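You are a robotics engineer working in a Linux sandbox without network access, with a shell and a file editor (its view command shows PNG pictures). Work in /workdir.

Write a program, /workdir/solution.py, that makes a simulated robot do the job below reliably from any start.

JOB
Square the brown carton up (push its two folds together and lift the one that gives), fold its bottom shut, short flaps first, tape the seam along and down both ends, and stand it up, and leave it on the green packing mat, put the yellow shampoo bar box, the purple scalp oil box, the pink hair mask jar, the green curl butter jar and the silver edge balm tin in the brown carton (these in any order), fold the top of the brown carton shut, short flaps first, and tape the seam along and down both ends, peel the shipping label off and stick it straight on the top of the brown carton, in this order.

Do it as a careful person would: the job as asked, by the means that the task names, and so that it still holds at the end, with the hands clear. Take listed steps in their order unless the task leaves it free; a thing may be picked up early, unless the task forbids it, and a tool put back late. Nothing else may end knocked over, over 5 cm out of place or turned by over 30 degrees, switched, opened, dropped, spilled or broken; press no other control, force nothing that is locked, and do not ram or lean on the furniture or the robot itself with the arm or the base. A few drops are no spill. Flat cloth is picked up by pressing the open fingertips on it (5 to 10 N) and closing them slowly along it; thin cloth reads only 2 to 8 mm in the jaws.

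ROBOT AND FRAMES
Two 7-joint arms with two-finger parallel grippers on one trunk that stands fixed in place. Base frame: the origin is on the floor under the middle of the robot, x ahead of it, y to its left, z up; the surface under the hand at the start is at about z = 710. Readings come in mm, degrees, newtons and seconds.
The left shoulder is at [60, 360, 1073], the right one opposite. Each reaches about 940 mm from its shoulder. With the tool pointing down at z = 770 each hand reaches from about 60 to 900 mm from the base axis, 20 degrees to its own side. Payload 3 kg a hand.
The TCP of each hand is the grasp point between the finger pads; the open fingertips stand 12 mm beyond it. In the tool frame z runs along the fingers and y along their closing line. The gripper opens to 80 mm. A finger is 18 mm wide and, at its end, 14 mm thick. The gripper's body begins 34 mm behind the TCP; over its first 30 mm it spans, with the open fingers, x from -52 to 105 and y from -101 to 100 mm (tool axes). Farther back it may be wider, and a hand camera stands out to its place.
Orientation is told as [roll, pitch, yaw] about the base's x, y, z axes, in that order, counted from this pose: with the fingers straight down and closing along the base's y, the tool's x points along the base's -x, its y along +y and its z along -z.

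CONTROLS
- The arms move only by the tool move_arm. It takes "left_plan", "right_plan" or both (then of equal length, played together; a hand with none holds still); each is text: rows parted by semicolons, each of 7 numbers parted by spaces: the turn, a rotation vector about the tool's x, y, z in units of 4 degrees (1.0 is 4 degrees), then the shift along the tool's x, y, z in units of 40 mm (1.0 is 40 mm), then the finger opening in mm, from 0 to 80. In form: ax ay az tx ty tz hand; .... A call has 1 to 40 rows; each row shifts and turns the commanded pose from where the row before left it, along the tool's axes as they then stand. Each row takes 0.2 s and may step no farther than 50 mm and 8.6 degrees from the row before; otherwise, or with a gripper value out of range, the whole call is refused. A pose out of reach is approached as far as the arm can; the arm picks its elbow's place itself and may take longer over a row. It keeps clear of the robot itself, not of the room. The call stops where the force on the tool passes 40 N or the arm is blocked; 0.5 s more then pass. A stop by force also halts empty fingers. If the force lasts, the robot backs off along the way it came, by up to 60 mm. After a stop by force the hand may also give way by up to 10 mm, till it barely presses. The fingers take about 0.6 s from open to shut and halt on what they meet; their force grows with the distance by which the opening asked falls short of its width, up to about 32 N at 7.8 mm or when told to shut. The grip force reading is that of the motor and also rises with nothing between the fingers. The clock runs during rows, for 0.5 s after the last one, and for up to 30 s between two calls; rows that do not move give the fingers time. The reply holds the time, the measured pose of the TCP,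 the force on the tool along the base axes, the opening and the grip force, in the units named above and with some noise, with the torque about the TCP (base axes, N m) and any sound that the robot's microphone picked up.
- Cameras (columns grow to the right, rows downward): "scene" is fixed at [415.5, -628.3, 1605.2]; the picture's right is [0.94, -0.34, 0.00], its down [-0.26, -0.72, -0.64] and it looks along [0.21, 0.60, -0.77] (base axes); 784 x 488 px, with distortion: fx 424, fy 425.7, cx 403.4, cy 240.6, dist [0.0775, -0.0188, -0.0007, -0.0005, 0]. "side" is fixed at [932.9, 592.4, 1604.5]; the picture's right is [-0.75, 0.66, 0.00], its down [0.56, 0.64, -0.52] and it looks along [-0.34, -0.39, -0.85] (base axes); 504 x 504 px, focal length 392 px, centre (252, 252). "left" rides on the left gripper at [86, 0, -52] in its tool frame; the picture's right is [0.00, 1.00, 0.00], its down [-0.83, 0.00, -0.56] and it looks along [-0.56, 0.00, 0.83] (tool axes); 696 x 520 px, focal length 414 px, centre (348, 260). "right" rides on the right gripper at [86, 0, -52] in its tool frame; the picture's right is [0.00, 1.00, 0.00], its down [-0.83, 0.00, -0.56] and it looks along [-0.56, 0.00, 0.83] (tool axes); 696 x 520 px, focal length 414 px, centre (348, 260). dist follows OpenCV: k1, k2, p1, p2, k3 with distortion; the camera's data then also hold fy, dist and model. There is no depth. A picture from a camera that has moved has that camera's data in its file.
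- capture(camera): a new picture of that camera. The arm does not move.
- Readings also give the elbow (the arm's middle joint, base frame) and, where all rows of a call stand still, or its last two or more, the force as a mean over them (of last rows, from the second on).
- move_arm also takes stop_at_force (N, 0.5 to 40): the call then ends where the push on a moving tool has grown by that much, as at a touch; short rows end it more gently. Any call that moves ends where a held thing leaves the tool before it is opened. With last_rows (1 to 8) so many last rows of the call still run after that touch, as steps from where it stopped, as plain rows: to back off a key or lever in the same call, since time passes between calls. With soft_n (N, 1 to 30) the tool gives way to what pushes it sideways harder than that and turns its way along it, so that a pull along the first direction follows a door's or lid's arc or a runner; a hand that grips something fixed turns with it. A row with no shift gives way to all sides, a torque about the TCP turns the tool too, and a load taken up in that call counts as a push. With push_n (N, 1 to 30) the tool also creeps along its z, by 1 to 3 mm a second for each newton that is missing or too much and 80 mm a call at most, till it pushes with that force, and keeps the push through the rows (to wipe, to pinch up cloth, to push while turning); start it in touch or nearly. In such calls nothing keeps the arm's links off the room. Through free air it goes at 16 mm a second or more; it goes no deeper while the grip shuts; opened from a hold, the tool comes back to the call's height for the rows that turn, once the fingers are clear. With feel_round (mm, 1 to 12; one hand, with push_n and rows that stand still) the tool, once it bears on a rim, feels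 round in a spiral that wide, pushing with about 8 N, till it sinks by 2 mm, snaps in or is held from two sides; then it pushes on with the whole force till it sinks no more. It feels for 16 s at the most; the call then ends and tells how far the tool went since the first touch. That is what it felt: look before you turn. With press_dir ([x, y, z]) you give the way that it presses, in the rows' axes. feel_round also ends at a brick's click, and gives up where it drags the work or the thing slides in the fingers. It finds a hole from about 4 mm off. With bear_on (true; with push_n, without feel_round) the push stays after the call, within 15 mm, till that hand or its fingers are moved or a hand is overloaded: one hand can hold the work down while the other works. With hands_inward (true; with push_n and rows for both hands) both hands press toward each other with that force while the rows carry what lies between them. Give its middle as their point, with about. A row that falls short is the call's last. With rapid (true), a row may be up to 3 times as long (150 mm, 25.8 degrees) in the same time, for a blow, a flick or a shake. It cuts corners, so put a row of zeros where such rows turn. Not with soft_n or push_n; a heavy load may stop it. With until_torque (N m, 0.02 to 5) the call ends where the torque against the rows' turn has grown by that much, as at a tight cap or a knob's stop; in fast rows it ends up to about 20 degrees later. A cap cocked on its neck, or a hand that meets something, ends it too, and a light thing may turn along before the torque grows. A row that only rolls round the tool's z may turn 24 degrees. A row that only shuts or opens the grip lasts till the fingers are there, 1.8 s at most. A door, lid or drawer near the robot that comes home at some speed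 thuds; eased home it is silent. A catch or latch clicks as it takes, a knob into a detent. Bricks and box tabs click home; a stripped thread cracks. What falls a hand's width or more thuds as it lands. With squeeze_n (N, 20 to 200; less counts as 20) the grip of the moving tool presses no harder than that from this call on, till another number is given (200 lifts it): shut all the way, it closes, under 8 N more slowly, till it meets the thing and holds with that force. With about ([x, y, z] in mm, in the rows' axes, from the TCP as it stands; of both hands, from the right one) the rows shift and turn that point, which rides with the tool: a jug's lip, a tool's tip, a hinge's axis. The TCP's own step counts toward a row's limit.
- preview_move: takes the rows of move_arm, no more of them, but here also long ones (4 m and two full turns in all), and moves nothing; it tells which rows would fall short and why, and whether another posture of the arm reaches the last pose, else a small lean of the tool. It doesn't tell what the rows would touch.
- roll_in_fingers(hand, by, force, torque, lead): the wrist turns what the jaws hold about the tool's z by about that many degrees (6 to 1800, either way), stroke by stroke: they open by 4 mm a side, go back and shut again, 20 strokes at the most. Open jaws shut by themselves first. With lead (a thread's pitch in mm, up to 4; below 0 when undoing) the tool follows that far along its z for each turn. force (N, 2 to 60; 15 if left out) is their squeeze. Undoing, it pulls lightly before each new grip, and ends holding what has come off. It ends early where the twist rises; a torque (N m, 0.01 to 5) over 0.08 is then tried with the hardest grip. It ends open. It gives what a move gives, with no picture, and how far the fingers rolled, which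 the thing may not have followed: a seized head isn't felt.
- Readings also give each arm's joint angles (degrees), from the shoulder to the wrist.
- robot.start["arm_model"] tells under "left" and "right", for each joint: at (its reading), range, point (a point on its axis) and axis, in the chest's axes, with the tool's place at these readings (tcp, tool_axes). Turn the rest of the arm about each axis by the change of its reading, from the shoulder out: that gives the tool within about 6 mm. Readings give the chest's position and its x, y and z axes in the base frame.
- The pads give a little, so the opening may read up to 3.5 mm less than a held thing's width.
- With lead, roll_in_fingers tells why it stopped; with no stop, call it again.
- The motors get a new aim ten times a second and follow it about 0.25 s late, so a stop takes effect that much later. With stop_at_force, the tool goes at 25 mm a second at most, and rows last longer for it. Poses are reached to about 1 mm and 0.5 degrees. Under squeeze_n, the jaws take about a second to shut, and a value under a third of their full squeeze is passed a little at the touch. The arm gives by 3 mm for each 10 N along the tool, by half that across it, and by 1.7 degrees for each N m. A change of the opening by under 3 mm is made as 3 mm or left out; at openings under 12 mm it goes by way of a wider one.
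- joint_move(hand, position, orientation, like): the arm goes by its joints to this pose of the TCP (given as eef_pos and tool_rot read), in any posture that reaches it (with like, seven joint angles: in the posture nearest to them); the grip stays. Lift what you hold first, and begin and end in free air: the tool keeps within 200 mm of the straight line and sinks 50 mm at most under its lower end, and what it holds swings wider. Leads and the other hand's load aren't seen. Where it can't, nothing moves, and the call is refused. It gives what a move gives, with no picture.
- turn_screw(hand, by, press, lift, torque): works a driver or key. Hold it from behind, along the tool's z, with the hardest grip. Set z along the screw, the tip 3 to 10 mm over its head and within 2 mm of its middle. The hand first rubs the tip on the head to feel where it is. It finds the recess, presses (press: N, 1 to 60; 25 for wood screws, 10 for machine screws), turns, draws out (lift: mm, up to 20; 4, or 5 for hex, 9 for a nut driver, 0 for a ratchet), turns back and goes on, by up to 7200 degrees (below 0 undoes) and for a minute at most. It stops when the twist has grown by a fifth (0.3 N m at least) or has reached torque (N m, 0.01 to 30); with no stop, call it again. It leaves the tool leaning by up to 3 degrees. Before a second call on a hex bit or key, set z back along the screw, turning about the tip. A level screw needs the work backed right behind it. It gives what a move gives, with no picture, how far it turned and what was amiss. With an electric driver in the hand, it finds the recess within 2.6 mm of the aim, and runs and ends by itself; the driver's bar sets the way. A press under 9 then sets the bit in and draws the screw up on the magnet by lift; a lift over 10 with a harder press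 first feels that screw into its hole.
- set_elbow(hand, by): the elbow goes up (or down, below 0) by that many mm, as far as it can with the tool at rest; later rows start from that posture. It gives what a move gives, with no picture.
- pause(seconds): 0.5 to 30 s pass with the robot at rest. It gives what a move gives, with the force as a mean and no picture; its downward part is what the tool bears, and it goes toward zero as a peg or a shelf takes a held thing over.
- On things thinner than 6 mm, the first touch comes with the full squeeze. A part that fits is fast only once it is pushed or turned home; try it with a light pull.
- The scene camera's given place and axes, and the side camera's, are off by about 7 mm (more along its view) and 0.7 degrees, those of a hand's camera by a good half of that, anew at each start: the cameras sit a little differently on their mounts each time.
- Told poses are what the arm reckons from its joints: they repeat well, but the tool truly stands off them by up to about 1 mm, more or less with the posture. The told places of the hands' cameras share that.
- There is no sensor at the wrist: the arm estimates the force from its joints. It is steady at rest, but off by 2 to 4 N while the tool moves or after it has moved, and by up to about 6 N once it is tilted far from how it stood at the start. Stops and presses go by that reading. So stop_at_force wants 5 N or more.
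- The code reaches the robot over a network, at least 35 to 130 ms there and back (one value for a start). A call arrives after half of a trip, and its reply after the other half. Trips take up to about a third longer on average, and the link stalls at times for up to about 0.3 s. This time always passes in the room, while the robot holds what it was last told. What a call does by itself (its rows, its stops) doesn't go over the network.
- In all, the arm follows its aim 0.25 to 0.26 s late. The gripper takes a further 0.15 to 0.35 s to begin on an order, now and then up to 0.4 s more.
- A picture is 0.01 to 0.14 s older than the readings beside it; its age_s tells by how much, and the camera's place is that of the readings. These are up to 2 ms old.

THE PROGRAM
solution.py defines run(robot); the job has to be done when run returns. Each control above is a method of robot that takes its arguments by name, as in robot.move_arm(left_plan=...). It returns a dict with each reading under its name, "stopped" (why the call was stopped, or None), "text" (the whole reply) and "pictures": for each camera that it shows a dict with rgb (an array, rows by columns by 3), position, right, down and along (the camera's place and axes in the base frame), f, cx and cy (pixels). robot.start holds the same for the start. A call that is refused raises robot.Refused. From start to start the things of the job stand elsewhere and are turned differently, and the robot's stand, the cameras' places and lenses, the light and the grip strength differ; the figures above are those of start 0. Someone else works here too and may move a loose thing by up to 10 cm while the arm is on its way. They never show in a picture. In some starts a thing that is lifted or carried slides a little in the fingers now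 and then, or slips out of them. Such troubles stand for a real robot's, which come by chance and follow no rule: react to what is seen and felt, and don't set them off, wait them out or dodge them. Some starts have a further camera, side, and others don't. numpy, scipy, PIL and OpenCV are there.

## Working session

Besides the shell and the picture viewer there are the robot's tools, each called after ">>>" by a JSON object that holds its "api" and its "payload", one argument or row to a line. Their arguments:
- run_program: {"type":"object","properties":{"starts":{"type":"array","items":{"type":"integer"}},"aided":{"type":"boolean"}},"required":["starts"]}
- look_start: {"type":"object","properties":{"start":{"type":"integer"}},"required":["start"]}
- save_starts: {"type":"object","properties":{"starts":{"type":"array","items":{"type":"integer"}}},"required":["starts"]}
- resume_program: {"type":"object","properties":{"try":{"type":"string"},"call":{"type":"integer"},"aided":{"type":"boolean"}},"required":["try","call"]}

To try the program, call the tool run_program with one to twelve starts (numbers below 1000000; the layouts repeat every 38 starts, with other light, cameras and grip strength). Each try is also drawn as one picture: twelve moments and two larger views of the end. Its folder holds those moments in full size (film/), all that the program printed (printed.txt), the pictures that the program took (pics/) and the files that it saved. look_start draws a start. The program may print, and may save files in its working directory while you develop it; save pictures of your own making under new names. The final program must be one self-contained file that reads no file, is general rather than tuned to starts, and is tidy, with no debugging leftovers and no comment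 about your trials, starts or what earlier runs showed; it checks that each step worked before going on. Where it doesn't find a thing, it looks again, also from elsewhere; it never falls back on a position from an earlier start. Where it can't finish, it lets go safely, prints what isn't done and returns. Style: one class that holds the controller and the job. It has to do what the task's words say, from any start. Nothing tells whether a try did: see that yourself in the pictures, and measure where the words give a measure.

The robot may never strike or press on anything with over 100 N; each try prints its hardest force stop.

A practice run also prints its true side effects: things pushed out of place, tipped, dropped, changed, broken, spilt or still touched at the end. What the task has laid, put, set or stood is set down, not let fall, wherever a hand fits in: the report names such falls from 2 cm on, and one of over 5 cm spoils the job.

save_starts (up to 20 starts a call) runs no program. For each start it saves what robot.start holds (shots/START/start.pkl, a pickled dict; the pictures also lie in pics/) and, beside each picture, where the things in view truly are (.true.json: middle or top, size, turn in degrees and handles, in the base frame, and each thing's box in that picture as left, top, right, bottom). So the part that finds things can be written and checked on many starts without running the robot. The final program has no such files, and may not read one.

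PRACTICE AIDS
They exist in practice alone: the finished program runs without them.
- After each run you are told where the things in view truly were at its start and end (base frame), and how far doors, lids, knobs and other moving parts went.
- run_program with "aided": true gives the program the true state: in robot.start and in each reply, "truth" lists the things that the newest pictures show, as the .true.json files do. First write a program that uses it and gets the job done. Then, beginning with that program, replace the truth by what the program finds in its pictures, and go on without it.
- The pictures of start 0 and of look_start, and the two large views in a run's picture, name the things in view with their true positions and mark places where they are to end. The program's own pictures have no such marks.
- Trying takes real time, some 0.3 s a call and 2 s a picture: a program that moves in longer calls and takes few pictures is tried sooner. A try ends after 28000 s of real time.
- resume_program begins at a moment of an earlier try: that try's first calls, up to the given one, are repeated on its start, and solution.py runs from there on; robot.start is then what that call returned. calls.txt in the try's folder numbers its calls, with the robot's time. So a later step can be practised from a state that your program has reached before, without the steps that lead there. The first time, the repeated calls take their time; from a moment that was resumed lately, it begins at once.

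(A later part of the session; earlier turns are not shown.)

```bash
cd /workdir && cat src/a_geo.py
```

```text
"""Erect, fill, tape and label a carton with two arms. Lengths are in mm, angles in degrees, forces in N."""
import contextlib
import itertools
import re
from types import SimpleNamespace

import cv2
import numpy as np
from scipy import ndimage
from scipy.optimize import least_squares
from scipy.spatial.transform import Rotation

HANDS = ('left', 'right')
SIDES = (1, -1)
DOWN = np.diag([-1.0, 1.0, -1.0, 1.0])
SHOULDER = np.array([60.0, 360.0, 1073.0])
EASY_JOINTS = [0, 10, 0, 120, 0, 60, 0]

TABLE, MAT = 710.0, 712.0
MAT_HALF = np.array([145.0, 200.0])

# The carton between its creases: half length, half width, wall height, flap length and board thickness.
LONG, WIDE, WALL, FLAP, BOARD = 105.0, 75.0, 101.0, 75.0, 3.5
FLAT_HALF = np.array([WALL / 2 + FLAP, LONG + WIDE])
FLUTE_PITCH = 7.6
# Height of the upper long creases over the mat, by which end is up.
CREASE = {'bottom': 176.7, 'top': 102.7}

# Its shapes: the end that is up, and how far its short and its long flaps are folded in.
FLAT, LYING = 'flat', 'lying'
TUBE, BOTTOM_SHORTS, BOTTOM_ROOF, BOTTOM_SHUT = (('bottom', *a) for a in ((0, 0), (90, 0), (90, 52), (90, 90)))
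UPRIGHT, SPREAD, OPEN_WIDE, TOP_SHORTS, TOP_ROOF, TOP_SHUT = (
    ('top', *a) for a in ((0, 0), (4, -12), (-82, -12), (62, -10), (90, 52), (90, 90)))

# Length, width (across the jaws) and height.
GOODS = {'silver tin': (50, 50, 28), 'yellow box': (68, 50, 30), 'pink jar': (52, 52, 42),
         'purple box': (90, 34, 34), 'green jar': (52, 52, 42)}
# Place along the carton, sideways tilt of the hand, and lowest height of the TCP.
SLOTS = {'silver tin': (-58, -15, 762), 'yellow box': (58, 15, 762), 'pink jar': (-3, -3, 762),
         'purple box': (-3, -3, 789), 'green jar': (56, 8, 785)}
LEAN = 13.0

inv = np.linalg.inv
norm = np.linalg.norm


def shift(x, y, z):
    T = np.eye(4)
    T[:3, 3] = x, y, z
    return T


def turn(axis, degrees):
    T = np.eye(4)
    T[:3, :3] = Rotation.from_euler(axis, degrees, degrees=True).as_matrix()
    return T


def rx(a):
    return turn('x', a)


def ry(a):
    return turn('y', a)


def rz(a):
    return turn('z', a)


def sind(a):
    return np.sin(np.radians(a))


def cosd(a):
    return np.cos(np.radians(a))


def wrap(a, period=360):
    return (a + period / 2) % period - period / 2


def yaw_of(T):
    return np.degrees(np.arctan2(T[1, 0], T[0, 0]))


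def facing(T, yaw):
    """This place of a thing with two like ends, or that place turned round: whichever is nearer to this yaw."""
    return T if abs(wrap(yaw_of(T) - yaw)) <= 90 else T @ rz(180)


def apart(A, B):
    return norm(A[:2, 3] - B[:2, 3])


def on_mat(x, y, yaw=0.0):
    return shift(x, y, MAT) @ rz(yaw)


def apply(T, points):
    return np.asarray(points, float) @ T[:3, :3].T + T[:3, 3]


def angle_between(A, B):
    return np.degrees(Rotation.from_matrix(A[:3, :3].T @ B[:3, :3]).magnitude())


def blend(A, B, t):
    T = shift(*(A[:3, 3] * (1 - t) + B[:3, 3] * t))
    T[:3, :3] = A[:3, :3] @ Rotation.from_rotvec(t * Rotation.from_matrix(A[:3, :3].T @ B[:3, :3]).as_rotvec()).as_matrix()
    return T


def raised(T, dz):
    return shift(0, 0, dz) @ T


def edgewise(side, tilt=0.0):
    """Fingers side by side along x, camera outward, the hand leaning toward its own side."""
    return rx(-side * tilt) @ rz(-side * 90) @ DOWN


def touch(point, normal, R):
    """The pose with orientation R whose leading fingertip edge lies on a surface at this point."""
    corner = min((R[:3, :3] @ [x, 0, 12] for x in (-9, 9)), key=lambda c: c @ normal)
    return shift(*(np.asarray(point, float) - corner)) @ R


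def outer_face(frame, side, half, angle, radius, tilt, gap=0.0, along=0.0):
    """Fingertips on the outside of a flap that hinges at y = side * half and is folded in by this angle."""
    normal = np.array([0, cosd(angle), sind(angle)])
    point = np.array([along, half - radius * sind(angle), radius * cosd(angle)]) + (BOARD + gap) * normal
    return frame @ rz(90 - 90 * side) @ touch(point, normal, edgewise(1, tilt))


def inner_face(frame, side, angle, gap=0.0, radius=55.0):
    """Fingertips on the inside of a short flap that is bent outward by this angle."""
    normal = np.array([0, -cosd(angle), sind(angle)])
    point = np.array([0, LONG + radius * sind(angle), radius * cosd(angle)]) + gap * normal
    return frame @ rz(90 - 90 * side) @ touch(point, normal, edgewise(1, max(angle - 90, 0) / 3))


def short_push(frame, side, angle, gap=0.0, radius=42.0):
    """One finger on a short flap, the other outside the wall, so that the flap can go deep into the carton."""
    y = LONG - radius * sind(angle) + (BOARD + gap) * cosd(angle)
    z = radius * cosd(angle) + (BOARD + gap) * sind(angle)
    return frame @ shift(22, side * y, z) @ rx(-side * 5) @ shift(0, side * (54 if angle < 85 else 42), 12) @ DOWN


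def long_pinch(frame, side, height=62.0, spread=0.0):
    """The jaws over a long flap that is bent outward by spread."""
    return frame @ rz(90 - 90 * side) @ shift(-55, WIDE + BOARD / 2, 0) @ rx(-spread) @ shift(0, 0, height) @ DOWN


def lower_tip(frame, x, z, opening=0.0, slope=70.0):
    """The right hand sloping down along the frame's x, with the tip of its lower finger at this place."""
    return frame @ shift(x, 0, z) @ ry(slope - 90) @ shift(opening / 2, 0, 12) @ edgewise(-1)


def grasp(place, yaw, lean, tilt):
    return shift(*place[:3, 3]) @ rz(yaw) @ ry(lean) @ rx(tilt) @ DOWN


def wrist_allows(place, yaw):
    """Whether the left hand can turn to this yaw there."""
    return -195 < yaw - np.degrees(np.arctan2(place[1, 3] - SHOULDER[1], place[0, 3] - SHOULDER[0])) < 105


def arm_spheres(T, opening=80):
    """Rough balls (x, y, z, radius) around the left hand, its wrist and its forearm; None when out of reach."""
    hand = [(0, s * (opening / 2 + y), z, r) for s in SIDES for y, z, r in ((7, 4, 9), (8, -9, 10), (12, -22, 12))]
    hand += [(0, y, z, 22) for y in np.linspace(-81, 81, 7) for z in (-54, -92)]
    hand += [(-38, 0, -63, 18), (93, 0, -66, 21), (55, 0, -85, 14), (0, 0, -135, 46), (0, 0, -175, 48), (0, 0, -215, 52)]
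    hand = np.array(hand, float)
    axis = T[:3, 2]
    wrist = T[:3, 3] - 207 * axis
    out = wrist - SHOULDER
    out -= axis * (out @ axis)
    joint = wrist - 88 * out / norm(out)
    line = joint - SHOULDER
    reach = norm(line)
    if not 260 < reach < 716:
        return None
    line /= reach
    up = np.array([0, 0, 1.0]) - line * line[2]
    ahead = (reach ** 2 + 327 ** 2 - 393 ** 2) / (2 * reach)
    elbow = SHOULDER + ahead * line + np.sqrt(327 ** 2 - ahead ** 2) * up / norm(up)
    if (joint - elbow) @ axis < -0.35 * 393:
        return None
    arm = [np.r_[joint + t * (elbow - joint), 64] for t in (0, 0.2, 0.4, 0.6)] + [np.r_[(joint + wrist) / 2, 56]]
    return np.vstack([np.c_[apply(T, hand[:, :3]), hand[:, 3]], arm])


def clearance(spheres, frame, half):
    """Least distance from the balls to the box with this middle and these half sizes."""
    d = np.abs(apply(inv(frame), spheres[:, :3])) - half
    return (norm(np.maximum(d, 0), axis=1) + np.minimum(d.max(1), 0) - spheres[:, 3]).min()


# The tape gun in its own frame (lying, x from the handle to the roller), and that frame when it stands on its roller.
# The hand leans back until the handle lies against its camera, so that the gun cannot droop in the jaws.
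GUN_HANDLE = shift(-39, -17, 0)
GUN_GRIP = GUN_HANDLE @ DOWN @ ry(-17.5)
GUN_ROLLER = np.array([142.0, -52.0, 0.0])
GUN_UPRIGHT = np.array([[0, -1, 0, 0], [0, 0, 1, 0], [-1, 0, 0, 0], [0, 0, 0, 1.0]])

FEEDER_MIDDLE = np.array([26.0, 0.0])
FEEDER_TOP = 785.0
```

```bash
cd /workdir && cat src/b_vision.py
```

```text
# ---------------------------------------------------------------------- pictures


def read_picture(picture, hand=None):
    """A hand camera's picture as brightness and two hues, all logarithmic so that the light only shifts them."""
    rgb = cv2.GaussianBlur(np.asarray(picture['rgb'], np.float32), (0, 0), 1.0)
    red, green, blue = np.moveaxis(np.log(rgb + 4), 2, 0)
    told = shift(*picture['position'])
    told[:3, :3] = Rotation.from_matrix(np.c_[picture['right'], picture['down'], picture['along']]).as_matrix()
    rows, columns = np.indices(red.shape)
    fingers = (rows > picture['cy'] + 112) & (np.abs(columns - picture['cx']) > 108)
    warmth, tint = red - blue, 2 * green - red - blue
    wood = (warmth > 0.1) & (warmth < 1.1) & (np.abs(tint - 0.1) < 0.3) & ~fingers
    if wood.mean() > 0.1:
        # Colour cast and sheen are taken out by giving the table the same tint all over the picture.
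        usual = np.median(tint[wood])
        local = cv2.medianBlur(np.uint8(np.where(wood, tint, usual)[::4, ::4] * 200 + 100), 41)
        tint = tint - (cv2.resize(np.float32(local), tint.shape[::-1]) - 100) / 200 + 0.15
    return SimpleNamespace(hand=hand, told=told, pose=told, f=picture['f'], centre=np.array([picture['cx'], picture['cy']]) - 0.5,
                           free=np.float32(~fingers), light=np.log(rgb.mean(2) + 4), warmth=warmth, tint=tint,
                           greenness=rgb[..., 1] - rgb[..., 0] + 0.01)


def all_of(*margins):
    """Evidence from -1 to 1 that all of these margins are positive."""
    return np.clip(np.minimum.reduce(margins) / 0.08, -1, 1).astype(np.float32)


def colour(view, name):
    warmth, tint = view.warmth, view.tint
    if name == 'green':
        return all_of(tint - warmth * 0.8 + 0.05, tint - 0.25, warmth + 0.35)
    if name == 'yellow':
        return all_of(tint - 0.3, warmth - tint + 0.05)
    if name == 'purple':
        return all_of(-0.1 - tint, 0.3 - warmth)
    if name == 'pink':
        return all_of(-0.1 - tint, warmth + 0.4 * tint + 0.1, 1.05 - warmth)
    return all_of(-0.25 - tint, warmth - 0.9)


def project(view, points):
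    local = apply(inv(view.pose), points)
    return (view.centre + view.f * local[..., :2] / np.maximum(local[..., 2:], 1)).astype(np.float32)


def sample(view, image, points):
    """The image where these points (rows by columns by 3) show; 0 outside it and behind the fingers."""
    pixels = project(view, points)
    inside = cv2.remap(view.free, pixels, None, cv2.INTER_LINEAR) > 0.99
    return cv2.remap(np.float32(image), pixels, None, cv2.INTER_LINEAR) * inside


def plan_view(view, image, middle, half, z, scale=1.0):
    """The image laid out on the level plane at height z: rows along x, columns along y, scale mm apart."""
    corner = np.asarray(middle, float)[:2] - half
    size = np.int32(2 * np.ones(2) * half / scale) + 1
    grid = np.moveaxis(np.indices(size), 0, 2) * scale + corner
    values = sample(view, image, np.dstack([grid, np.full(size, z)]))
    return SimpleNamespace(eye=view.pose[:3, 3], corner=corner, z=z, scale=scale, grid=grid, values=values)


def outline(plan, parts):
    """The cells of a plan view that these convex parts, each given by its corners, hide from the camera."""
    mask = np.zeros(plan.values.shape, np.uint8)
    for points in parts:
        rays = points - plan.eye
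        spots = plan.eye[:2] + rays[:, :2] * (plan.z - plan.eye[2]) / np.minimum(rays[:, 2:], -20)
        hull = cv2.convexHull(np.int32((spots - plan.corner)[:, ::-1] * 16 / plan.scale))
        cv2.fillConvexPoly(mask, hull, 1, shift=4)
    return mask


def cover(plans, parts):
    """The evidence under the outline of these parts, in square mm."""
    return sum(cv2.sumElems(cv2.bitwise_and(p.values, p.values, mask=outline(p, parts)))[0] * p.scale ** 2 for p in plans)


def climb(score, start, strides, halvings=5):
    """Pattern search. Returns the best score and where it was found."""
    at, strides = np.array(start, float), np.array(strides, float)
    best = score(at)
    for _ in range(halvings + 1):
        for _ in range(12):
            before = best
            for stride in np.diag(strides)[strides > 0]:
                for sign in SIDES:
                    value = score(at + sign * stride)
                    if value > best:
                        best, at = value, at + sign * stride
                        break
            if best == before:
                break
        strides = strides / 2
    return best, at


def cuboid(xs, ys, zs):
    return np.array(list(itertools.product(xs, ys, zs)), float)


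def cylinder(x, y, radius, zs):
    return np.array([(x + radius * cosd(a), y + radius * sind(a), z) for a in range(0, 360, 15) for z in zs])


def along_lines(view, lines, offsets, count=20):
    """The brightness along these lines and beside them: lines by offsets (in pixels) by points."""
    ends = project(view, np.asarray(lines, float))
    way = ends[:, 1] - ends[:, 0]
    normal = way[:, ::-1] * [1, -1] / np.maximum(norm(way, axis=1, keepdims=True), 1e-6)
    points = ends[:, None, :1] + np.linspace(0.08, 0.92, count)[:, None] * way[:, None, None]
    points = (points + np.reshape(offsets, (-1, 1, 1)) * normal[:, None, None]).reshape(-1, count, 2).astype(np.float32)
    light = cv2.remap(view.light, points, None, cv2.INTER_LINEAR)
    light[cv2.remap(view.free, points, None, cv2.INTER_LINEAR) < 0.99] = np.nan
    return light.reshape(len(ends), len(offsets), count)


def edge_strength(view, lines):
    """From 0 to 1 for each line: how much of it lies on an edge in the picture."""
    light = along_lines(view, lines, (-2, 0, 2))
    return np.nan_to_num(np.minimum((light.max(1) - light.min(1)) / 0.15, 1)).mean(1)


# ---------------------------------------------------------------------- the mat, and the cameras' mounts


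def find_mat(views):
    """The middle of the mat, from what green shows inside its border and not outside it; None if too little does."""
    plans = [plan_view(v, colour(v, 'green') > 0, (680, 60), np.array([400, 520]), MAT, 4.0) for v in views]
    green = np.max([p.values for p in plans], 0)
    inner, border, outer = (cv2.boxFilter(green, -1, tuple(np.int32(MAT_HALF[::-1] / 4 + grow) * 2 + 1), normalize=False,
                                          borderType=cv2.BORDER_CONSTANT) for grow in (-4, 0, 4))
    score = (border - inner) - 2 * (outer - border) + 0.1 * inner
    best = np.unravel_index(score.argmax(), score.shape)
    return plans[0].grid[best] if border[best] > 400 else None


def mat_edges(view, mat, parts):
    """Where the mat's edges show beside the parts: rows of the ray in the camera's frame, the axis and the side."""
    hidden = plan_view(view, view.free, mat, MAT_HALF + 30, MAT, 2.0)
    covered = cv2.dilate(outline(hidden, parts), np.ones((9, 9)))
    offsets = np.arange(-14, 14.1, 0.5)
    rows = []
    for axis, side in itertools.product((0, 1), SIDES):
        for along in np.arange(18 - MAT_HALF[1 - axis], MAT_HALF[1 - axis] - 17, 14):
            points = np.tile([*mat, MAT - 0.5], (len(offsets), 1))
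            points[:, axis] += side * (MAT_HALF[axis] + offsets)
            points[:, 1 - axis] += along
            green = sample(view, view.greenness, points[None])[0]
            inside, outside = np.median(green[:8]), np.median(green[-8:])
            if not green.all() or inside < 3 or outside > -3 or covered[tuple(np.int32((points[28, :2] - hidden.corner) / 2))]:
                continue
            share = np.clip((green - outside) / (inside - outside) * 1.6 - 0.3, 0, 1)
            if share[:10].min() > 0.6 and share[-10:].max() < 0.4:
                local = apply(inv(view.pose), points[0] + (share.sum() - 0.5) * (points[1] - points[0]))
                rows.append([*local / norm(local), axis, side])
    return np.reshape(rows, (-1, 5))


def mount(values):
    T = shift(*values[:3])
    T[:3, :3] = Rotation.from_rotvec(np.radians(values[3:6])).as_matrix()
    return T


def calibrate(sightings, mat):
    """The middle of the mat and the error of each camera's mount that make all sightings of the mat's edges agree."""
    def misfit(p):
        mounts = {'left': mount(p[2:8]), 'right': mount(p[8:])}
        gaps = []
        for hand, told, rows in sightings:
            pose = told @ mounts[hand]
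            rays, axis = rows[:, :3] @ pose[:3, :3].T, np.int32(rows[:, 3])
            spots = pose[:3, 3] + rays * (MAT - 0.5 - pose[2, 3]) / rays[:, 2:]
            gap = (spots[np.arange(len(axis)), axis] - p[axis] - rows[:, 4] * MAT_HALF[axis]) * rays[:, 2] ** 2
            gaps.append(0.5 * gap / (1 + (gap / 1.5) ** 2) ** 0.25)
        return np.concatenate(gaps + [(p[:2] - mat) / 30, p[2:] / np.tile([3, 3, 4, 0.4, 0.4, 0.4], 2)])

    p = least_squares(misfit, np.r_[mat, np.zeros(12)], max_nfev=20).x
    return p[:2], {'left': mount(p[2:8]), 'right': mount(p[8:])}


# ---------------------------------------------------------------------- the carton


def flap_corners(end, axis, side, angle):
    """Crease, tip, tip, crease of a short (axis 0) or long (axis 1) flap that is folded in by this angle."""
    out, half = (LONG, WIDE) if axis == 0 else (WIDE, LONG)
    crease = CREASE[end] - (4 if axis == 0 else 0)
    corners = np.array([(side * (out + BOARD * cosd(angle) - r * sind(angle)), s * (half - 2), crease + r * cosd(angle) + BOARD * sind(angle))
                        for r, s in ((0, -1), (FLAP, -1), (FLAP, 1), (0, 1))])
    return corners if axis == 0 else corners[:, [1, 0, 2]]


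def carton_parts(shape, skew=0.0, bend=0.0):
    """The carton as convex parts in its own frame."""
    if shape == FLAT:
        return [cuboid(FLAT_HALF[0] * np.array(SIDES), FLAT_HALF[1] * np.array(SIDES), (0, 10))]
    if shape == LYING:
        box = cuboid(FLAT_HALF[0] * np.array(SIDES), (LONG + BOARD) * np.array(SIDES), (0, 2 * (WIDE + BOARD)))
        return [box + np.outer(box[:, 2] - WIDE - BOARD, [0, sind(skew), 0])]
    end, shorts, longs = shape
    parts = [cuboid((LONG + BOARD) * np.array(SIDES), (WIDE + BOARD) * np.array(SIDES), (0, CREASE[end]))]
    parts += [flap_corners(end, axis, side, angle) for axis, angle in enumerate((shorts + bend, longs)) for side in SIDES if angle < 80]
    return [p + np.outer(p[:, 1], [sind(skew), 0, 0]) for p in parts]


def placed(T, parts):
    return [apply(T, p) for p in parts]


def off_mat(views, mat, scale):
    """Plan views of the mat, positive where something hides it."""
    return [plan_view(v, -colour(v, 'green'), mat, MAT_HALF - 3, MAT, scale) for v in views]


def misfit_of(plans, parts):
    """The share of these parts' outline, with a margin round it, on which the pictures say otherwise."""
    wrong = area = 1.0
    for plan in plans:
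        inside = outline(plan, parts)
        near = (cv2.dilate(inside, np.ones((61, 61))) > 0) & (plan.values != 0)
        wrong += ((plan.values > 0) != inside)[near].sum()
        area += near.sum()
    return wrong / area


def fit_carton(views, mat, shape, starts):
    """The misfit, place and skew of the carton whose outline best covers what is hidden of the mat."""
    def parts(p):
        return placed(on_mat(*p[:3]), carton_parts(shape, *p[3:]))

    def score(plans):
        return lambda p: cover(plans, parts(p)) - 3 * p[3] ** 2 - 0.5 * p[4] ** 2

    rough, fine = off_mat(views, mat, 3.0), off_mat(views, mat, 1.0)
    tries = [climb(score(rough), (*T[:2, 3], yaw_of(T), 0, 0), (16, 16, 6, 0, 0), 2) for T in starts]
    _, p = climb(score(fine), max(tries, key=lambda t: t[0])[1], (4, 4, 2, 2 * (shape != FLAT), 6 * (shape == OPEN_WIDE)), 3)
    return misfit_of(fine, parts(p)), on_mat(*p[:3]), p[3]


def flat_marks(views, place):
    """How plainly the two slits, and the outline, of the flat carton show at this place."""
    x, y = FLAT_HALF
    slits = [[(s * (x - FLAP), LONG - WIDE + d, 11), (s * x, LONG - WIDE + d, 11)] for s in SIDES for d in (-4, -2, 0, 2, 4)]
    corners = [(x, y, 9), (x, -y, 9), (-x, -y, 9), (-x, y, 9)]
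    dark, rim = [], []
    for view in views:
        light = along_lines(view, apply(place, slits), (-7, 0, 7))
        dark.append(np.nan_to_num(np.minimum((np.minimum(light[:, 0], light[:, 2]) - light[:, 1]) / 0.25, 1)).mean(1).reshape(2, -1).max(1))
        rim.append(edge_strength(view, apply(place, list(zip(corners, np.roll(corners, 1, 0))))))
    return np.max(dark, 0).mean() + 0.5 * np.max(rim, 0).mean()


def settle_flat(views, mat, place):
    """Tell the flat carton's ends apart. Where it lies right across the mat, its marks also tell how far along it is."""
    plans = off_mat(views, mat, 1.0)

    def merit(y, turned):
        T = place @ shift(0, y, 0) @ rz(turned)
        return flat_marks(views, T) - 8 * misfit_of(plans, placed(T, carton_parts(FLAT))) - abs(y) / 2000 - turned / 1800, T

    return max((merit(y, turned) for y in range(-72, 73, 4) for turned in (0, 180)), key=lambda m: m[0])[1]


def find_flat(views, mat):
    """The marks' score and the place of the flat carton, wherever it lies on or partly on the mat."""
    rough = off_mat(views, mat, 4.0)
    hidden = np.max([p.values for p in rough], 0) > 0
    middle = rough[0].grid[hidden].mean(0) if hidden.any() else mat
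    found = []
    for yaw in range(0, 180, 20):
        _, p = climb(lambda p: cover(rough, placed(on_mat(*p), carton_parts(FLAT))), (*middle, yaw), (32, 32, 8), 3)
        if all(norm(p[:2] - q[:2]) > 10 or abs(wrap(p[2] - q[2], 180)) > 4 for q in found):
            found.append(p)
    fits = [fit_carton(views, mat, FLAT, [on_mat(*p)]) for p in found]
    rated = [(flat_marks(views, T @ rz(a)) - 8 * misfit, T @ rz(a)) for misfit, T, _ in fits for a in (0, 180)]
    return max(rated, key=lambda r: r[0])


def flutes(views, place, skew, end, axis, side, angle):
    """How strongly the ripple of cut board shows where the tip of this flap would be at about this angle."""
    tips = np.array([flap_corners(end, axis, side, angle + more)[1:3] for more in range(-22, 23, 2)])
    tips[..., 0] += tips[..., 1] * sind(skew)
    along = np.arange(int(0.84 * norm(tips[0, 0] - tips[0, 1])))
    ripples = np.exp(2j * np.pi * along[:, None] / (FLUTE_PITCH * np.linspace(0.96, 1.04, 5))) / len(along)
    strength = 0
    for view in views:
        steps = np.nan_to_num(np.diff(along_lines(view, apply(place, tips), np.arange(-3, 4), len(along) + 1)))
        strength = strength + np.abs(np.clip(steps, -0.1, 0.1) @ ripples).max((1, 2))
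    return strength.max()


def tape_shows(view, frame, places, warmer=0.22):
    """For each of these places along the frame's x: whether it is warmer than the card on both sides, or has a sheen."""
    bands = np.array([np.linspace(-46, -34, 7), np.linspace(-14, 14, 7), np.linspace(34, 46, 7)])
    points = apply(frame, [[(x + dx, y, 0) for dx in (-4, 0, 4) for y in band] for x in places for band in bands])
    hues = np.stack([np.median(sample(view, image, points), 1) for image in (view.warmth, view.tint)], 1).reshape(-1, 3, 2)
    steps = hues[:, 1:2] - hues[:, ::2]
    return ((steps[..., 0] > warmer) | (norm(steps, axis=2) > 0.22)).all(1)


# ---------------------------------------------------------------------- the tape gun, the label and the goods


GUN_RED = [cuboid((-153, -24), (-28, -6), (-15, 15)), cylinder(35, 9, 37, (27,))]
GUN_BULK = np.vstack([GUN_RED[0], cylinder(35, 9, 54, (-29, 29)), cylinder(142, -52, 12, (-29, 29))])


def mean_under(plan, values, points, hole=None):
    """For each cell: the mean of the values under this convex outline, less a hole, with its origin at the cell."""
    reach = int(np.abs(points[:, :2]).max() / plan.scale) + 1
    kernel = np.zeros((2 * reach + 1,) * 2, np.uint8)
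    for corners, fill in ((points, 1), (hole, 0)):
        if corners is not None:
            cv2.fillConvexPoly(kernel, cv2.convexHull(np.int32((corners[:, 1::-1] / plan.scale + reach) * 16)), fill, shift=4)
    return cv2.filter2D(np.float32(values), -1, np.float32(kernel) / kernel.sum(), borderType=cv2.BORDER_CONSTANT)


def disc(radius):
    return cylinder(0, 0, radius, (0,))


def peak(plan, score):
    cell = np.unravel_index(score.argmax(), score.shape)
    return float(score[cell]), plan.grid[cell]


def resting(x, y, yaw, roll=0.0, pitch=0.0):
    """The tape gun with the middle of its roll over this point and its lowest point on the table."""
    T = shift(x, y, 0) @ rz(yaw) @ ry(pitch) @ rx(roll) @ shift(-35, -9, 0)
    return raised(T, TABLE - apply(T, GUN_BULK)[:, 2].min())


def match(plans, parts):
    """Up to 1: how well the outline of these parts agrees with the evidence."""
    return cover(plans, parts) / sum(max(outline(p, parts).sum(), (p.values > 0).sum(), 1) * p.scale ** 2 for p in plans)


def find_gun(views, middle):
    """How well the red handle and hub of the tape gun show, and its place. From two sides, a gun that lies askew is told too."""
    def score(plans):
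        return lambda p: cover(plans, placed(resting(*p), GUN_RED)) - 12 * np.abs(p[3:]).sum()

    reds = [colour(v, 'red') for v in views]
    rough = [plan_view(v, red, middle, 320, 760, 3.0) for v, red in zip(views, reds)]
    _, hub = peak(rough[0], sum(mean_under(p, np.maximum(p.values, 0), disc(36)) for p in rough))
    fine = [plan_view(v, red, hub, 240, 750) for v, red in zip(views, reds)]
    strides = np.array([8, 8, 8, 8, 8]) * (np.arange(5) < (5 if len(views) > 1 else 3))
    tries = [climb(score(rough), (*hub, yaw, 0, 0), 2 * strides, 2) for yaw in range(0, 360, 30)]
    _, p = climb(score(fine), max(tries, key=lambda t: t[0])[1], strides / 2, 4)
    return match(fine, placed(resting(*p), GUN_RED)), resting(*p)


def rectangle(xs, ys):
    return cuboid(xs, ys, (0,))[[0, 1, 3, 2]]


def sides_of(corners):
    return np.stack([corners, np.roll(corners, 1, 0)], 1)


def fit_label(view, place):
    """How much brighter the label is than what lies around it, edge by edge, and the place where that is most."""
    def steps(p):
        edges = apply(shift(*p[:2], place[2, 3]) @ rz(p[2]), sides_of(rectangle((-57, 57), (-38, 38))))
        light = along_lines(view, edges, (-2, -1, 1, 2))
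        return np.nan_to_num(np.clip(light[:, 2:].mean(1) - light[:, :2].mean(1), -0.8, 0.8)).mean(1)

    _, p = climb(lambda p: steps(p).sum(), (*place[:2, 3], yaw_of(place)), (4, 4, 4), 5)
    return steps(p), shift(*p[:2], place[2, 3]) @ rz(p[2])


def find_label(view, middle):
    """How plainly a bright label shows on the dark feeder (about 1 at best), and its place."""
    plan = plan_view(view, view.light - np.median(view.light), middle, 320, FEEDER_TOP, 3.0)
    margins = [rectangle((-20, 80), (43, 55)), rectangle((-20, 80), (-55, -43)), rectangle((62, 80), (-55, 55))]
    found = []
    for yaw in range(-180, 180, 6):
        label, *around = (mean_under(plan, plan.values, apply(rz(yaw), r)) for r in [rectangle((-54, 54), (-35, 35))] + margins)
        found.append((*peak(plan, label - np.max(around, 0)), yaw))
    contrast, spot, yaw = max(found, key=lambda f: f[0])
    return contrast / 1.2, fit_label(view, shift(*spot, FEEDER_TOP) @ rz(yaw))[1]


def find_box(view, name, middle, half, floor):
    """How well the best outline of this box matches its colour (up to 1), the middle of its top, and its size as it lies."""
    evidence = cv2.morphologyEx(colour(view, name.split()[0]), cv2.MORPH_CLOSE, np.ones((7, 7)))
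    rough = plan_view(view, evidence, middle, half, floor + 25, 3.0)
    _, spot = peak(rough, mean_under(rough, np.maximum(rough.values, 0), disc(26)))
    plan = plan_view(view, evidence, spot, 90, floor + 25)
    fits = []
    for size in {s for s in itertools.permutations(GOODS[name]) if s[0] >= s[1]}:
        def parts(p):
            return placed(shift(*p[:2], floor) @ rz(p[2]), [cuboid(*np.outer(size[:2], (-0.5, 0.5)), (0, size[2]))])

        tries = [climb(lambda p: cover([plan], parts(p)), (*spot, yaw), (8, 8, 16), 5) for yaw in (0, 60, 120)]
        _, p = max(tries, key=lambda t: t[0])
        fits.append((match([plan], parts(p)) - 0.06 * (size != GOODS[name]), shift(*p[:2], floor + size[2]) @ rz(p[2]), size))
    return max(fits, key=lambda f: f[0])


def find_lid(view, name, middle, half, floor):
    """How plainly the lid of this jar or tin shows (up to 1), the middle of its top, and its size."""
    size = GOODS[name]
    plan = plan_view(view, view.free, middle, half, floor + size[2])
    points = np.dstack([plan.grid, np.full(plan.values.shape, plan.z)])
    light, warmth, tint = (sample(view, image, points) for image in (view.light, view.warmth, view.tint))
    seen = cv2.erode(plan.values, np.ones((5, 5))) > 0.99
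    slopes = [(cv2.Sobel(c, -1, 0, 1) + 1j * cv2.Sobel(c, -1, 1, 0)) / 8 * seen for c in (light, warmth, tint)]
    edges = sum(s ** 2 for s in slopes) / (sum(np.abs(s) ** 2 for s in slopes) + 0.02 ** 2)
    around = np.arange(-30, 31)[:, None] + 1j * np.arange(-30, 31)

    def circle(radius):
        kernel = np.maximum(1 - np.abs(np.abs(around) - radius) / 1.5, 0) * np.exp(2j * np.angle(around))
        kernel /= np.abs(kernel).sum()
        return sum(cv2.filter2D(np.float32(part(edges)), -1, np.float32(part(kernel))) for part in (np.real, np.imag))

    rims = {n: mean_under(plan, sample(view, colour(view, n) > 0, points), disc(24), disc(19)) for n in ('pink', 'green')}
    rim = rims.get(name.split()[0], 1 - sum(rims.values()))
    print_on_it = np.minimum(mean_under(plan, np.abs(slopes[0]), disc(11)) / 0.025, 1)
    score, spot = peak(plan, (circle(17) + circle(size[0] / 2 - 0.5)) / 2 * np.clip(1.5 * rim - 0.2, 0, 1) * print_on_it)
    return score, shift(*spot, plan.z), size


def find_good(view, name, middle, half=280, floor=TABLE):
    return (find_box if 'box' in name else find_lid)(view, name, middle, half, floor)
```

```bash
cd /workdir && sed -n 1,480p src/c_job.py
```

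```text
class Packer:
    """The arm controller and the packing job. A step that fails raises RuntimeError."""

    def __init__(self, robot):
        self.robot = robot
        self.now = robot.start
        self.aim = {h: self.tool(h) for h in HANDS}
        self.jaws = {h: 80.0 for h in HANDS}
        self.sounds = []
        self.way_back = {}
        self.mounts = {h: np.eye(4) for h in HANDS}
        self.mat_views, self.views = [], []
        self.mat = self.carton = self.shape = self.gun = self.gun_home = self.label = None
        self.skew = 0.0
        self.goods, self.sizes, self.packed, self.vacated = {}, dict(GOODS), [], []

    # ------------------------------------------------------------------ controller

    def tool(self, hand):
        roll, pitch, yaw = self.now[hand + '_tool_rot']
        return shift(*self.now[hand + '_eef_pos']) @ rz(yaw) @ ry(pitch) @ rx(roll) @ DOWN

    def force(self, hand):
        return np.array(self.now[hand + '_force'])

    def moment(self, hand):
        return np.array(self.now[hand + '_moment'])

    def opening(self, hand):
        return self.now[hand + '_opening']

    def note(self, reply):
        self.now = {**self.now, **reply}
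        for line in reply['text'].splitlines():
            if line.startswith('heard:'):
                self.sounds += line[6:].replace(',', ' ').split()

    def move(self, left=None, right=None, jaws=None, step=45.0, swing=8.0, rest=0, jolts=2, **options):
        """Take the hands in step through these poses. False if the motion was stopped or fell short."""
        paths = {h: [p] if isinstance(p, np.ndarray) else list(p) for h, p in zip(HANDS, (left, right)) if p is not None}
        self.jaws.update(jaws or {})
        for h in jaws or {}:
            paths.setdefault(h, [self.aim[h]])
        poses = {h: [self.aim[h]] for h in paths}
        for k in range(max(map(len, paths.values()))):
            legs = {h: (poses[h][-1], p[min(k, len(p) - 1)]) for h, p in paths.items()}
            rows = max(max(norm(a[:3, 3] - b[:3, 3]) / step, angle_between(a, b) / swing, 0.5) for a, b in legs.values())
            rows = int(np.ceil(rows))
            for h, (a, b) in legs.items():
                poses[h] += [blend(a, b, (i + 1) / rows) for i in range(rows)]
        for p in poses.values():
            p += [p[-1]] * rest
            count = len(p) - 1
        for first in range(0, count, 40):
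            last = min(first + 40, count)
            plans = {h + '_plan': '; '.join(self.row(p[i], p[i + 1], self.jaws[h]) for i in range(first, last))
                     for h, p in poses.items()}
            self.note(self.robot.move_arm(**plans, **options))
            arrived = True
            for h, p in poses.items():
                gap = norm(self.tool(h)[:3, 3] - p[last][:3, 3])
                lost = self.now['stopped'] or 'short' in self.now['text'] or gap > 12 + 0.6 * norm(self.force(h))
                close = gap < 8 and angle_between(self.tool(h), p[last]) < 6 and not self.now['stopped']
                if lost:
                    p[last] = self.tool(h)
                self.aim[h] = p[last]
                arrived = arrived and (close or not lost)
            jolt = re.search(r'row (\d+).*passed its limit', self.now['stopped'] or '')
            if jolt and jolts and step <= 12:
                # Meeting something hard stops even a slow move that is meant to touch it: go on at half the speed.
                remainder = {h: p[first + max(int(jolt.group(1)) - 1, 1):] for h, p in poses.items()}
                return self.move(**remainder, step=step / 2, swing=swing / 2, jolts=jolts - 1, **options)
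            if not arrived:
                return False
        return True

    @staticmethod
    def row(a, b, opening):
        d = inv(a) @ b
        values = np.r_[np.degrees(Rotation.from_matrix(d[:3, :3]).as_rotvec()) / 4, d[:3, 3] / 40, opening]
        return ' '.join('%.6f' % v for v in values)

    def go(self, left=None, right=None, **options):
        if not self.move(left, right, **options):
            raise RuntimeError('a hand did not get where it was sent (%s)' % (self.now['stopped'] or 'out of reach'))

    def pair(self, pose, values=None, opening=None, **options):
        """Both hands to pose(side), or through pose(side, value) for each value."""
        paths = [pose(s) if values is None else [pose(s, v) for v in values] for s in SIDES]
        self.go(*paths, jaws=None if opening is None else dict.fromkeys(HANDS, opening), **options)

    def wait(self, seconds):
        self.note(self.robot.pause(seconds=seconds))

    def bear_down(self, hand, pose, z, push, step=10):
        """Go to pose(z), then on up or down until the hand presses about this hard. Returns that z."""
        free = self.force(hand)[2]
        self.go(**{hand: pose(z)}, step=step, rest=2)
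        for _ in range(3):
            missing = push - (self.force(hand)[2] - free)
            if abs(missing) < 0.25 * push:
                return z
            z -= np.clip(0.3 * missing, -4, 4)
            self.go(**{hand: pose(z)}, step=4, rest=2)
        if self.force(hand)[2] - free < 0.4 * push:
            raise RuntimeError('the %s hand found nothing to press on' % hand)
        return z

    def lift(self, height, hands=HANDS):
        """Straight up, until the TCPs are at least this high."""
        low = {h: raised(self.aim[h], height - self.aim[h][2, 3]) for h in hands if self.aim[h][2, 3] < height - 2}
        if low:
            self.move(**low)

    def travel(self, left=None, right=None, drift=50, **options):
        """Through free air to these poses. An arm that falls short, or whose elbow has drifted, goes on by its joints."""
        self.move(left, right, **options)
        for hand, T in zip(HANDS, (left, right)):
            joints = self.now[hand + '_joint angles']
            if T is None or (np.allclose(self.aim[hand], T) and abs(joints[0]) < 50 and abs(joints[2]) < drift):
                continue
            angles = Rotation.from_matrix((T @ DOWN)[:3, :3]).as_euler('xyz', degrees=True)
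            try:
                self.note(self.robot.joint_move(hand=hand, position=T[:3, 3].tolist(), orientation=angles.tolist(), like=EASY_JOINTS))
                self.aim[hand] = self.tool(hand)
            except self.robot.Refused:
                pass

    def set_down(self, hand, depth):
        """Lower what the hand holds until something bears it."""
        self.move(**{hand: raised(self.aim[hand], -depth)}, step=4, stop_at_force=5)

    def holds(self, hand):
        return self.jaws[hand] == 0 and self.opening(hand) > 1.5

    def put_down(self, hand, above, grip):
        """By way of the poses above, set what the hand holds down in this grasp and let go of it."""
        self.way_back.pop(hand, None)
        self.go(**{hand: [*above, raised(grip, 22)]}, step=25)
        self.move(**{hand: raised(grip, -4)}, step=5, stop_at_force=5)
        self.go(jaws={hand: min(self.opening(hand) + 30, 80)}, rest=1)
        self.go(**{hand: [raised(grip, 45), above[-1]]})

    def draw_clear(self):
        """After trouble: put back or set down what the hands hold, open them and take them up."""
        self.wait(1)
        for hand in filter(self.holds, HANDS):
            if hand in self.way_back:
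                self.lift(960, [hand])
                with contextlib.suppress(RuntimeError):
                    self.put_down(hand, *self.way_back[hand])
            if self.holds(hand):
                self.set_down(hand, self.aim[hand][2, 3] - TABLE)
        self.way_back.clear()
        self.move(jaws={h: max(self.jaws[h], min(self.opening(h) + 30, 80)) for h in HANDS}, rest=1)
        self.move(*[self.aim[h] @ shift(0, 0, -30) for h in HANDS], step=15)
        self.lift(990)

    def until(self, done, action, tries=3):
        """Do a step and check it. While it is not done, do it again."""
        trouble = 'it did not come out as it should'
        for _ in range(tries):
            try:
                action()
            except RuntimeError as error:
                trouble = error
                self.draw_clear()
            if done():
                return
        raise RuntimeError(trouble)

    @staticmethod
    def parking(side):
        return shift(480, side * 400, 1030) @ edgewise(side)

    def viewpoint(self, side, aside=0.0):
        """Beside the carton, with the camera on the line where it meets the mat."""
        x, y = self.carton[:2, 3]
        return shift(min(x - 30, 640) + aside, y + side * 235, 1030) @ edgewise(side, 14)

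    def step_back(self, aside=0.0):
        self.lift(990)
        self.travel(*[self.viewpoint(s, aside) for s in SIDES], jaws=dict.fromkeys(HANDS, 80), rest=1)

    def spot(self, kind):
        """Where the carton is worked on: on the mat, as near as both arms need it."""
        x, y = self.mat
        if kind == 'flat':
            return on_mat(min(x - 5, max(x - 45, 640), 690), y)
        if kind == 'tube':
            return on_mat(min(x - 10, max(x - 60, 630), 680), np.clip(60, y - 60, y + 60), 90)
        if kind == 'across':
            return on_mat(min(x - 10, max(x - 60, 650), 695), y - 60, 90)
        x, y = min(x + 10, max(x - 50, 640), 672), max(y - 80, min(y - 20, -60))
        place = on_mat(x, y, 1 - np.clip(0.12 * (x - 640) + 0.02 * y, 0, 6))
        # Folding the long flaps of the top one after the other turns the carton a little to the left.
        return place @ shift(0, -6, 0) @ rz(-5) if self.shape[0] == 'top' else place

    # ------------------------------------------------------------------ looking

    def picture(self, hand):
        view = read_picture(self.robot.capture(camera=hand)['pictures'][hand], hand)
        view.pose = view.told @ self.mounts[hand]
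        return view

    def look_from(self, hand, pose, **options):
        self.lift(pose[2, 3] - 60, [hand])
        self.travel(**{hand: pose}, jaws={hand: 80}, rest=1, **options)
        return self.picture(hand)

    def look_down(self, hand, spot):
        """A picture from over this spot, or from as near to that as the arm gets with ease."""
        shoulder = SHOULDER[:2] * [1, SIDES[HANDS.index(hand)]]
        out = np.asarray(spot) - [30, 0] - shoulder
        place = shoulder + out * np.clip(norm(out), 330, 700) / norm(out)
        return self.look_from(hand, shift(*place, 985) @ ry(16) @ DOWN, drift=15)

    def tune_cameras(self, views):
        """Add these views to those in which the edges of the mat tell how the cameras sit on the hands."""
        self.mat_views += [(v, placed(self.carton, carton_parts(self.shape))) for v in views]
        for _ in range(2):
            sightings = [(v.hand, v.told, mat_edges(v, self.mat, parts)) for v, parts in self.mat_views]
            self.mat, self.mounts = calibrate(sightings, self.mat)
            for view, _ in self.mat_views:
                view.pose = view.told @ self.mounts[view.hand]

    def survey(self):
        """Find the mat, the flat carton, the label and the tape gun."""
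        views = []
        for x in (470, 600):
            outer = [shift(x, y, 1090) @ ry(14) @ DOWN for y in (430, -370)]
            for hand, y in zip(HANDS, (130, -30)):
                self.travel(*outer, rest=1)
                views += [self.picture(hand), self.look_from(hand, shift(x, y, 1090) @ ry(14) @ DOWN)]
            self.mat = find_mat(views)
            marks, self.carton = (0, None) if self.mat is None else find_flat(views, self.mat)
            if marks > 0.8:
                break
        if self.carton is None:
            raise RuntimeError('the mat is nowhere to be seen')
        self.shape = FLAT
        self.tune_cameras(views)
        self.carton = find_flat(views, self.mat)[1]
        self.travel(self.parking(1))
        self.see_gun()
        self.see_label()

    def see_carton(self, *shapes):
        """Find the carton from both sides, in the shape it had or in one of these. Returns the shape that fits best."""
        shapes = shapes or (self.shape,)
        for aside in (0, -70, 40):
            self.step_back(aside)
            self.views = [self.picture(h) for h in HANDS]
            near = [self.carton]
            far = [on_mat(*(self.mat + d), yaw_of(self.carton) + a) for d in ((0, 0), (-80, 90), (-80, -90)) for a in (0, 45, 90, -45)]
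            for starts in (near, near + far):
                fits = [(*fit_carton(self.views, self.mat, shape, starts), shape) for shape in shapes]
                misfit, place, skew, shape = min(fits, key=lambda fit: fit[0])
                if misfit < (0.045 if starts is near else 0.075):
                    self.carton, self.skew, self.shape = place, skew, shape
                    if len(self.mat_views) < 16:
                        self.tune_cameras(self.views)
                        _, self.carton, self.skew = fit_carton(self.views, self.mat, shape, [place])
                    if shape != FLAT:
                        self.carton = facing(self.carton, 45 if shape != LYING else 0)
                    return shape
        raise RuntimeError('the carton is not to be seen as it should be')

    def flaps_are(self, shape, before):
        """Whether both of the flaps in which these shapes differ, and which face the cameras, lie as in the first."""
        self.see_carton(shape, before)
        axis = int(abs(wrap(yaw_of(self.carton), 180)) < 45)
        marks = [[flutes(self.views, self.carton, self.skew, s[0], axis, side, s[1 + axis]) for s in (shape, before)] for side in SIDES]
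        self.shape = shape if all(1.2 * now > was for now, was in marks) else before
        return self.shape == shape

    def seek(self, hand, name, find, last, spots, least=1):
        """Look at a thing from above, and from other sides if that leaves doubt. If it is not where it was, try these spots."""
        for spot in ([] if last is None else [last[:2, 3]]) + spots:
            views = [self.look_down(hand, spot)]
            found = [find(views, spot)]
            if found[0][0] < 0.3:
                continue
            middle = found[0][1][:2, 3]
            if norm(middle - spot) > 60:
                views, found = [], []
            for aside in ((0, 0), (-20, 70), (-60, -50))[len(views):]:
                if len(views) >= least and found[-1][0] > 0.78:
                    break
                views.append(self.look_down(hand, middle + aside))
                found.append(find(views, middle))
            best = max(found[least - 1:], key=lambda f: f[0])
            if best[0] > 0.58:
                return best[1:]
        raise RuntimeError('the %s is nowhere to be seen' % name)

    def beside_mat(self, side, *distances):
        return [np.array([x, self.mat[1] + side * d]) for d in distances for x in (650, 480, 800)]

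    def see_gun(self):
        self.gun, = self.seek('right', 'tape gun', find_gun, self.gun, self.beside_mat(-1, 300, 480, 100), 1 + (self.gun is not None))

    def see_label(self):
        self.label, = self.seek('right', 'label', lambda views, spot: find_label(views[-1], spot), self.label, self.beside_mat(-1, 450, 300))

    def see_good(self, name):
        """Find this one of the goods, and note the others that show beside it."""
        def find(views, spot):
            found = {n: find_good(views[-1], n, spot) for n in GOODS if n not in self.packed}
            for n, (score, place, size) in found.items():
                if score > 0.7:
                    self.goods[n], self.sizes[n] = place, size
            return found[name]

        place, self.sizes[name] = self.seek('left', name, find, self.goods.get(name), self.beside_mat(1, 330, 150, 520))
        self.goods[name] = raised(place, (MAT - TABLE) * (np.abs(place[:2, 3] - self.mat) < MAT_HALF).all())

    # ------------------------------------------------------------------ erecting

    def plan_drag(self, end):
        """Where the two hands press on the flat carton: over the mat if they can, and within easy reach."""
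        carry = end @ inv(self.carton)
        stroke = yaw_of(carry)
        tips = np.array([(x, y, 0) for x in (-28, 28) for y in (-100, 100)])
        best, most = None, -np.inf
        for x, y, skew in itertools.product(range(-60, 61, 15), range(-120, 121, 15), (0, -15, 15, -30, 30)):
            start = on_mat(*apply(self.carton, [x, y, 0])[:2], skew - stroke / 2)
            if np.any(np.abs(apply(inv(self.carton) @ start, tips)[:, :2]) > FLAT_HALF - 6):
                continue
            on = (MAT_HALF - np.abs(apply(start, tips)[:, :2] - self.mat)).min()
            reach = [norm(apply(T, [0, side * 92, 0])[:2] - SHOULDER[:2] * [1, side]) for T in (start, carry @ start) for side in SIDES]
            score = min(on, 5) - 0.05 * np.hypot(x, y) - 0.15 * abs(skew) - max(max(reach) - 745, 0) - max(400 - min(reach), 0)
            if score > most:
                best, most = start, score
        return best, carry @ best

    def align_flat(self):
        """Drag the flat carton, pressed by both hands, until its folds lie left and right and its bottom faces us."""
        def press(side, frame, height):
            return frame @ shift(0, side * 92, height + 12) @ edgewise(side, 4)

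        goal = self.spot('flat')
        for _ in range(8):
            self.see_carton(FLAT)
            self.carton = settle_flat(self.views, self.mat, self.carton)
            if flat_marks(self.views, self.carton) < 0.9:
                self.carton = find_flat(self.views, self.mat)[1]
            error, away = wrap(-yaw_of(self.carton)), norm(self.carton[:2, 3] - goal[:2, 3])
            if abs(error) < 6 and away < 18:
                return
            target = goal @ rz(error / np.ceil(max(abs(error), 1) / 62) - error)
            start, end = self.plan_drag(target)
            self.pair(lambda s: press(s, start, 60), opening=30)
            self.pair(lambda s: press(s, start, 16), step=20)
            self.pair(lambda s: press(s, start, 7), step=4, rest=2)
            heights = {s: 7 + np.clip((self.force(h)[2] - 14) * 0.3, -4, 4) for s, h in zip(SIDES, HANDS)}
            self.pair(lambda s, t: press(s, blend(start, end, t), heights[s]), np.linspace(0, 1, 7), step=12, swing=4)
            self.pair(lambda s: press(s, end, 60), step=25)
            self.carton = target
        raise RuntimeError('the flat carton would not come into line')

    def square_up(self):
        """Push the folds together, lift the right one, and lean the tube past square so that it springs back to square."""
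        base = self.carton @ shift(0, WIDE, 0)

        def tip(side, y, z, tilt=0.0, up=0.0):
            return base @ shift(0, y, z) @ rx(-side * tilt) @ shift(0, side * 9, 12 - up) @ edgewise(side)

        def folds(side, push, rise=0.0):
            # Both hands lean left, so that they bear on the long walls and the short walls are free to swing out.
            return tip(1, LONG - push, 1.5, 8) if side > 0 else tip(-1, -LONG - 2 * WIDE + push + rise / 28, 1 + rise, -8)

        def creases(side, row):
            angle, rock, push, tilts = row[0], row[1], row[2], row[3:]
            gap = BOARD * sind(min(angle, 90)) - push
            foot = -LONG - (108 if push < 0 else np.interp(angle, [32, 130], [0, 108]))
            if side > 0:
                return tip(1, foot + 2 * LONG * cosd(rock) + gap, BOARD + 2 * LONG * sind(rock), tilts[0], 3 + min(rock, 4))
            return tip(-1, foot - 2 * WIDE * cosd(angle - rock) - gap, BOARD + 2 * WIDE * sind(angle - rock), tilts[1], 3)

        self.pair(lambda s: raised(folds(s, -9), 35), opening=40)
        self.pair(lambda s: folds(s, -8), step=10)
        self.pair(lambda s: folds(s, 4), step=2)
        self.pair(lambda s, v: folds(s, *v), [(7, 28), (14, 28)], step=4, rest=1)
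        self.pair(creases, [(15, 0, 7, 4, -5), (22, 0, 3, 0, 0), (32, 0, 1, 0, 0)], step=6, rest=1)
        if norm(self.tool('left')[:3, 3] - self.tool('right')[:3, 3]) > 373:
            self.pair(lambda s, v: folds(s, *v), [(4, 28), (4, 0), (-9, 0)], step=6)
            raise RuntimeError('the folds did not give')
        self.pair(creases, [(45, 6, 1, 5, 0), (60, 15, 1, 10, 0), (75, 25, 0, 15, 0), (90, 35, 0, 20, 0), (100, 40, 0, 24, 0),
                            (110, 45, 0, 28, 0), (120, 50, 0, 32, 0), (130, 55, 0, 36, 10), (134, 57, 0, 38, 14)], step=8)
        self.wait(4)
        self.pair(creases, [(125, 50, -1, 36, 5), (115, 42, -1, 34, 0), (108, 34, -1, 34, 0), (102, 26, -1, 34, 0),
                            (97, 18, -2, 34, 0), (93, 11, -3, 34, 0), (90, 6, -4, 34, 0)], step=9)
        self.go(shift(0, 8, 4) @ self.aim['left'], shift(0, -15, 8) @ self.aim['right'], step=5)
        self.go(shift(0, 20, 80) @ self.aim['left'], shift(0, -50, 40) @ self.aim['right'])
        self.carton = base @ shift(0, -123, 0)

    def pinch_flap(self, hand):
        self.go(jaws={hand: 0}, rest=2)
        if not 1.5 < self.opening(hand) < 8:
            raise RuntimeError('the %s hand missed the flap' % hand)

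    def stand_bottom_up(self):
        """Take the lying tube by its upper bottom flap and stand it on its top flaps."""
        middle = self.carton @ shift(0, 0, WIDE + BOARD)
        grip = shift(-108, -4, WIDE + BOARD / 2) @ rz(20) @ ry(-90) @ rz(-90) @ DOWN
        goal = self.spot('tube')
        self.go(middle @ shift(-50, 0, 80) @ grip, self.parking(-1), jaws={'left': 50})
        self.go([middle @ shift(-50, 0, 0) @ grip, middle @ grip], step=20)
        self.pinch_flap('left')
        path = []
        for angle, height in ((0, 90), (15, 125), (30, 150), (45, 158), (60, 160), (75, 152), (90, 137)):
            frame = blend(middle, goal @ rz(-90), angle / 90)
            frame[2, 3] = MAT + height
            path.append(frame @ ry(angle) @ grip)
        self.go(path, step=20, swing=5)
        self.set_down('left', 18)
        self.go(jaws={'left': 40}, rest=1)
        self.go([raised(self.aim['left'], 40), shift(-50, 20, 60) @ self.aim['left']])
        self.carton = goal

    def erect(self):
        if self.shape == FLAT:
            self.align_flat()
            self.square_up()
        else:
            self.stand_bottom_up()

    def fold_shorts(self):
        """Crease both short flaps as far in as they go, so that they stay down."""
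        end = self.shape[0]
        frame = self.carton @ rz(-90) @ shift(0, 0, CREASE[end] - 4)
        deepest = {1: 158, -1: 158} if end == 'bottom' else {1: 108, -1: 135}
        angles = [0, 15, 30, 50, 70, 84, 90] + list(np.linspace(100, deepest[-1], 7))
        self.pair(lambda s: raised(short_push(frame, s, -12, 14), 90), opening=80)
        self.pair(lambda s: short_push(frame, s, -12, 14), step=25)
        self.pair(lambda s, a: short_push(frame, s, min(a, deepest[s])), angles, step=12)
        self.wait(4 if end == 'bottom' else 15)
        self.pair(lambda s, a: short_push(frame, s, min(a, deepest[s])), angles[-2:1:-1], step=15)
        self.pair(lambda s: raised(short_push(frame, s, 30), 80))

    def pinch_longs(self, spread):
        """Each hand takes one long flap. Returns the frame of the creases."""
        self.carton = facing(self.carton, 135)
        frame = self.carton @ shift(0, 0, CREASE[self.shape[0]])
        self.pair(lambda s: long_pinch(frame, -s, 130, spread), opening=50)
        self.pair(lambda s: long_pinch(frame, -s, 62, spread), step=25)
        self.go(jaws=dict.fromkeys(HANDS, 0), rest=1)
        if not all(1.5 < self.opening(h) < 8 for h in HANDS):
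            raise RuntimeError('the hands missed the long flaps')

    def swivel(self, kind, spreads):
        """Slide and turn the carton, held by both long flaps, to this spot on the mat."""
        goal, height = facing(self.spot(kind), 135), CREASE[self.shape[0]]
        self.pair(lambda s, t: long_pinch(raised(blend(self.carton, goal, t), height), -s, 62, np.interp(t, [0, 1], spreads)),
                  np.linspace(0, 1, 13)[1:])
        self.carton = goal

    def let_go_of_longs(self):
        self.go(jaws=dict.fromkeys(HANDS, 44))
        self.go(*[self.aim[h] @ shift(0, 0, -70) for h in HANDS])

    def stands(self, kind):
        goal = self.spot(kind)
        return apart(self.carton, goal) < 35 and abs(wrap(yaw_of(self.carton) - yaw_of(goal), 180)) < 14

    def bring_to(self, kind):
        """Turn the open carton to this spot, unless it stands there."""
        def carry():
            self.pinch_longs(spread)
            self.swivel(kind, (spread, 0.0))
            self.let_go_of_longs()

        spread = 8.0 * (self.shape[2] < 0)
        if not self.stands(kind):
            self.until(lambda: self.see_carton() and self.stands(kind), carry)

    def fold_longs(self):
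        """Crease the long flaps down onto the short ones. They spring back to a roof."""
```

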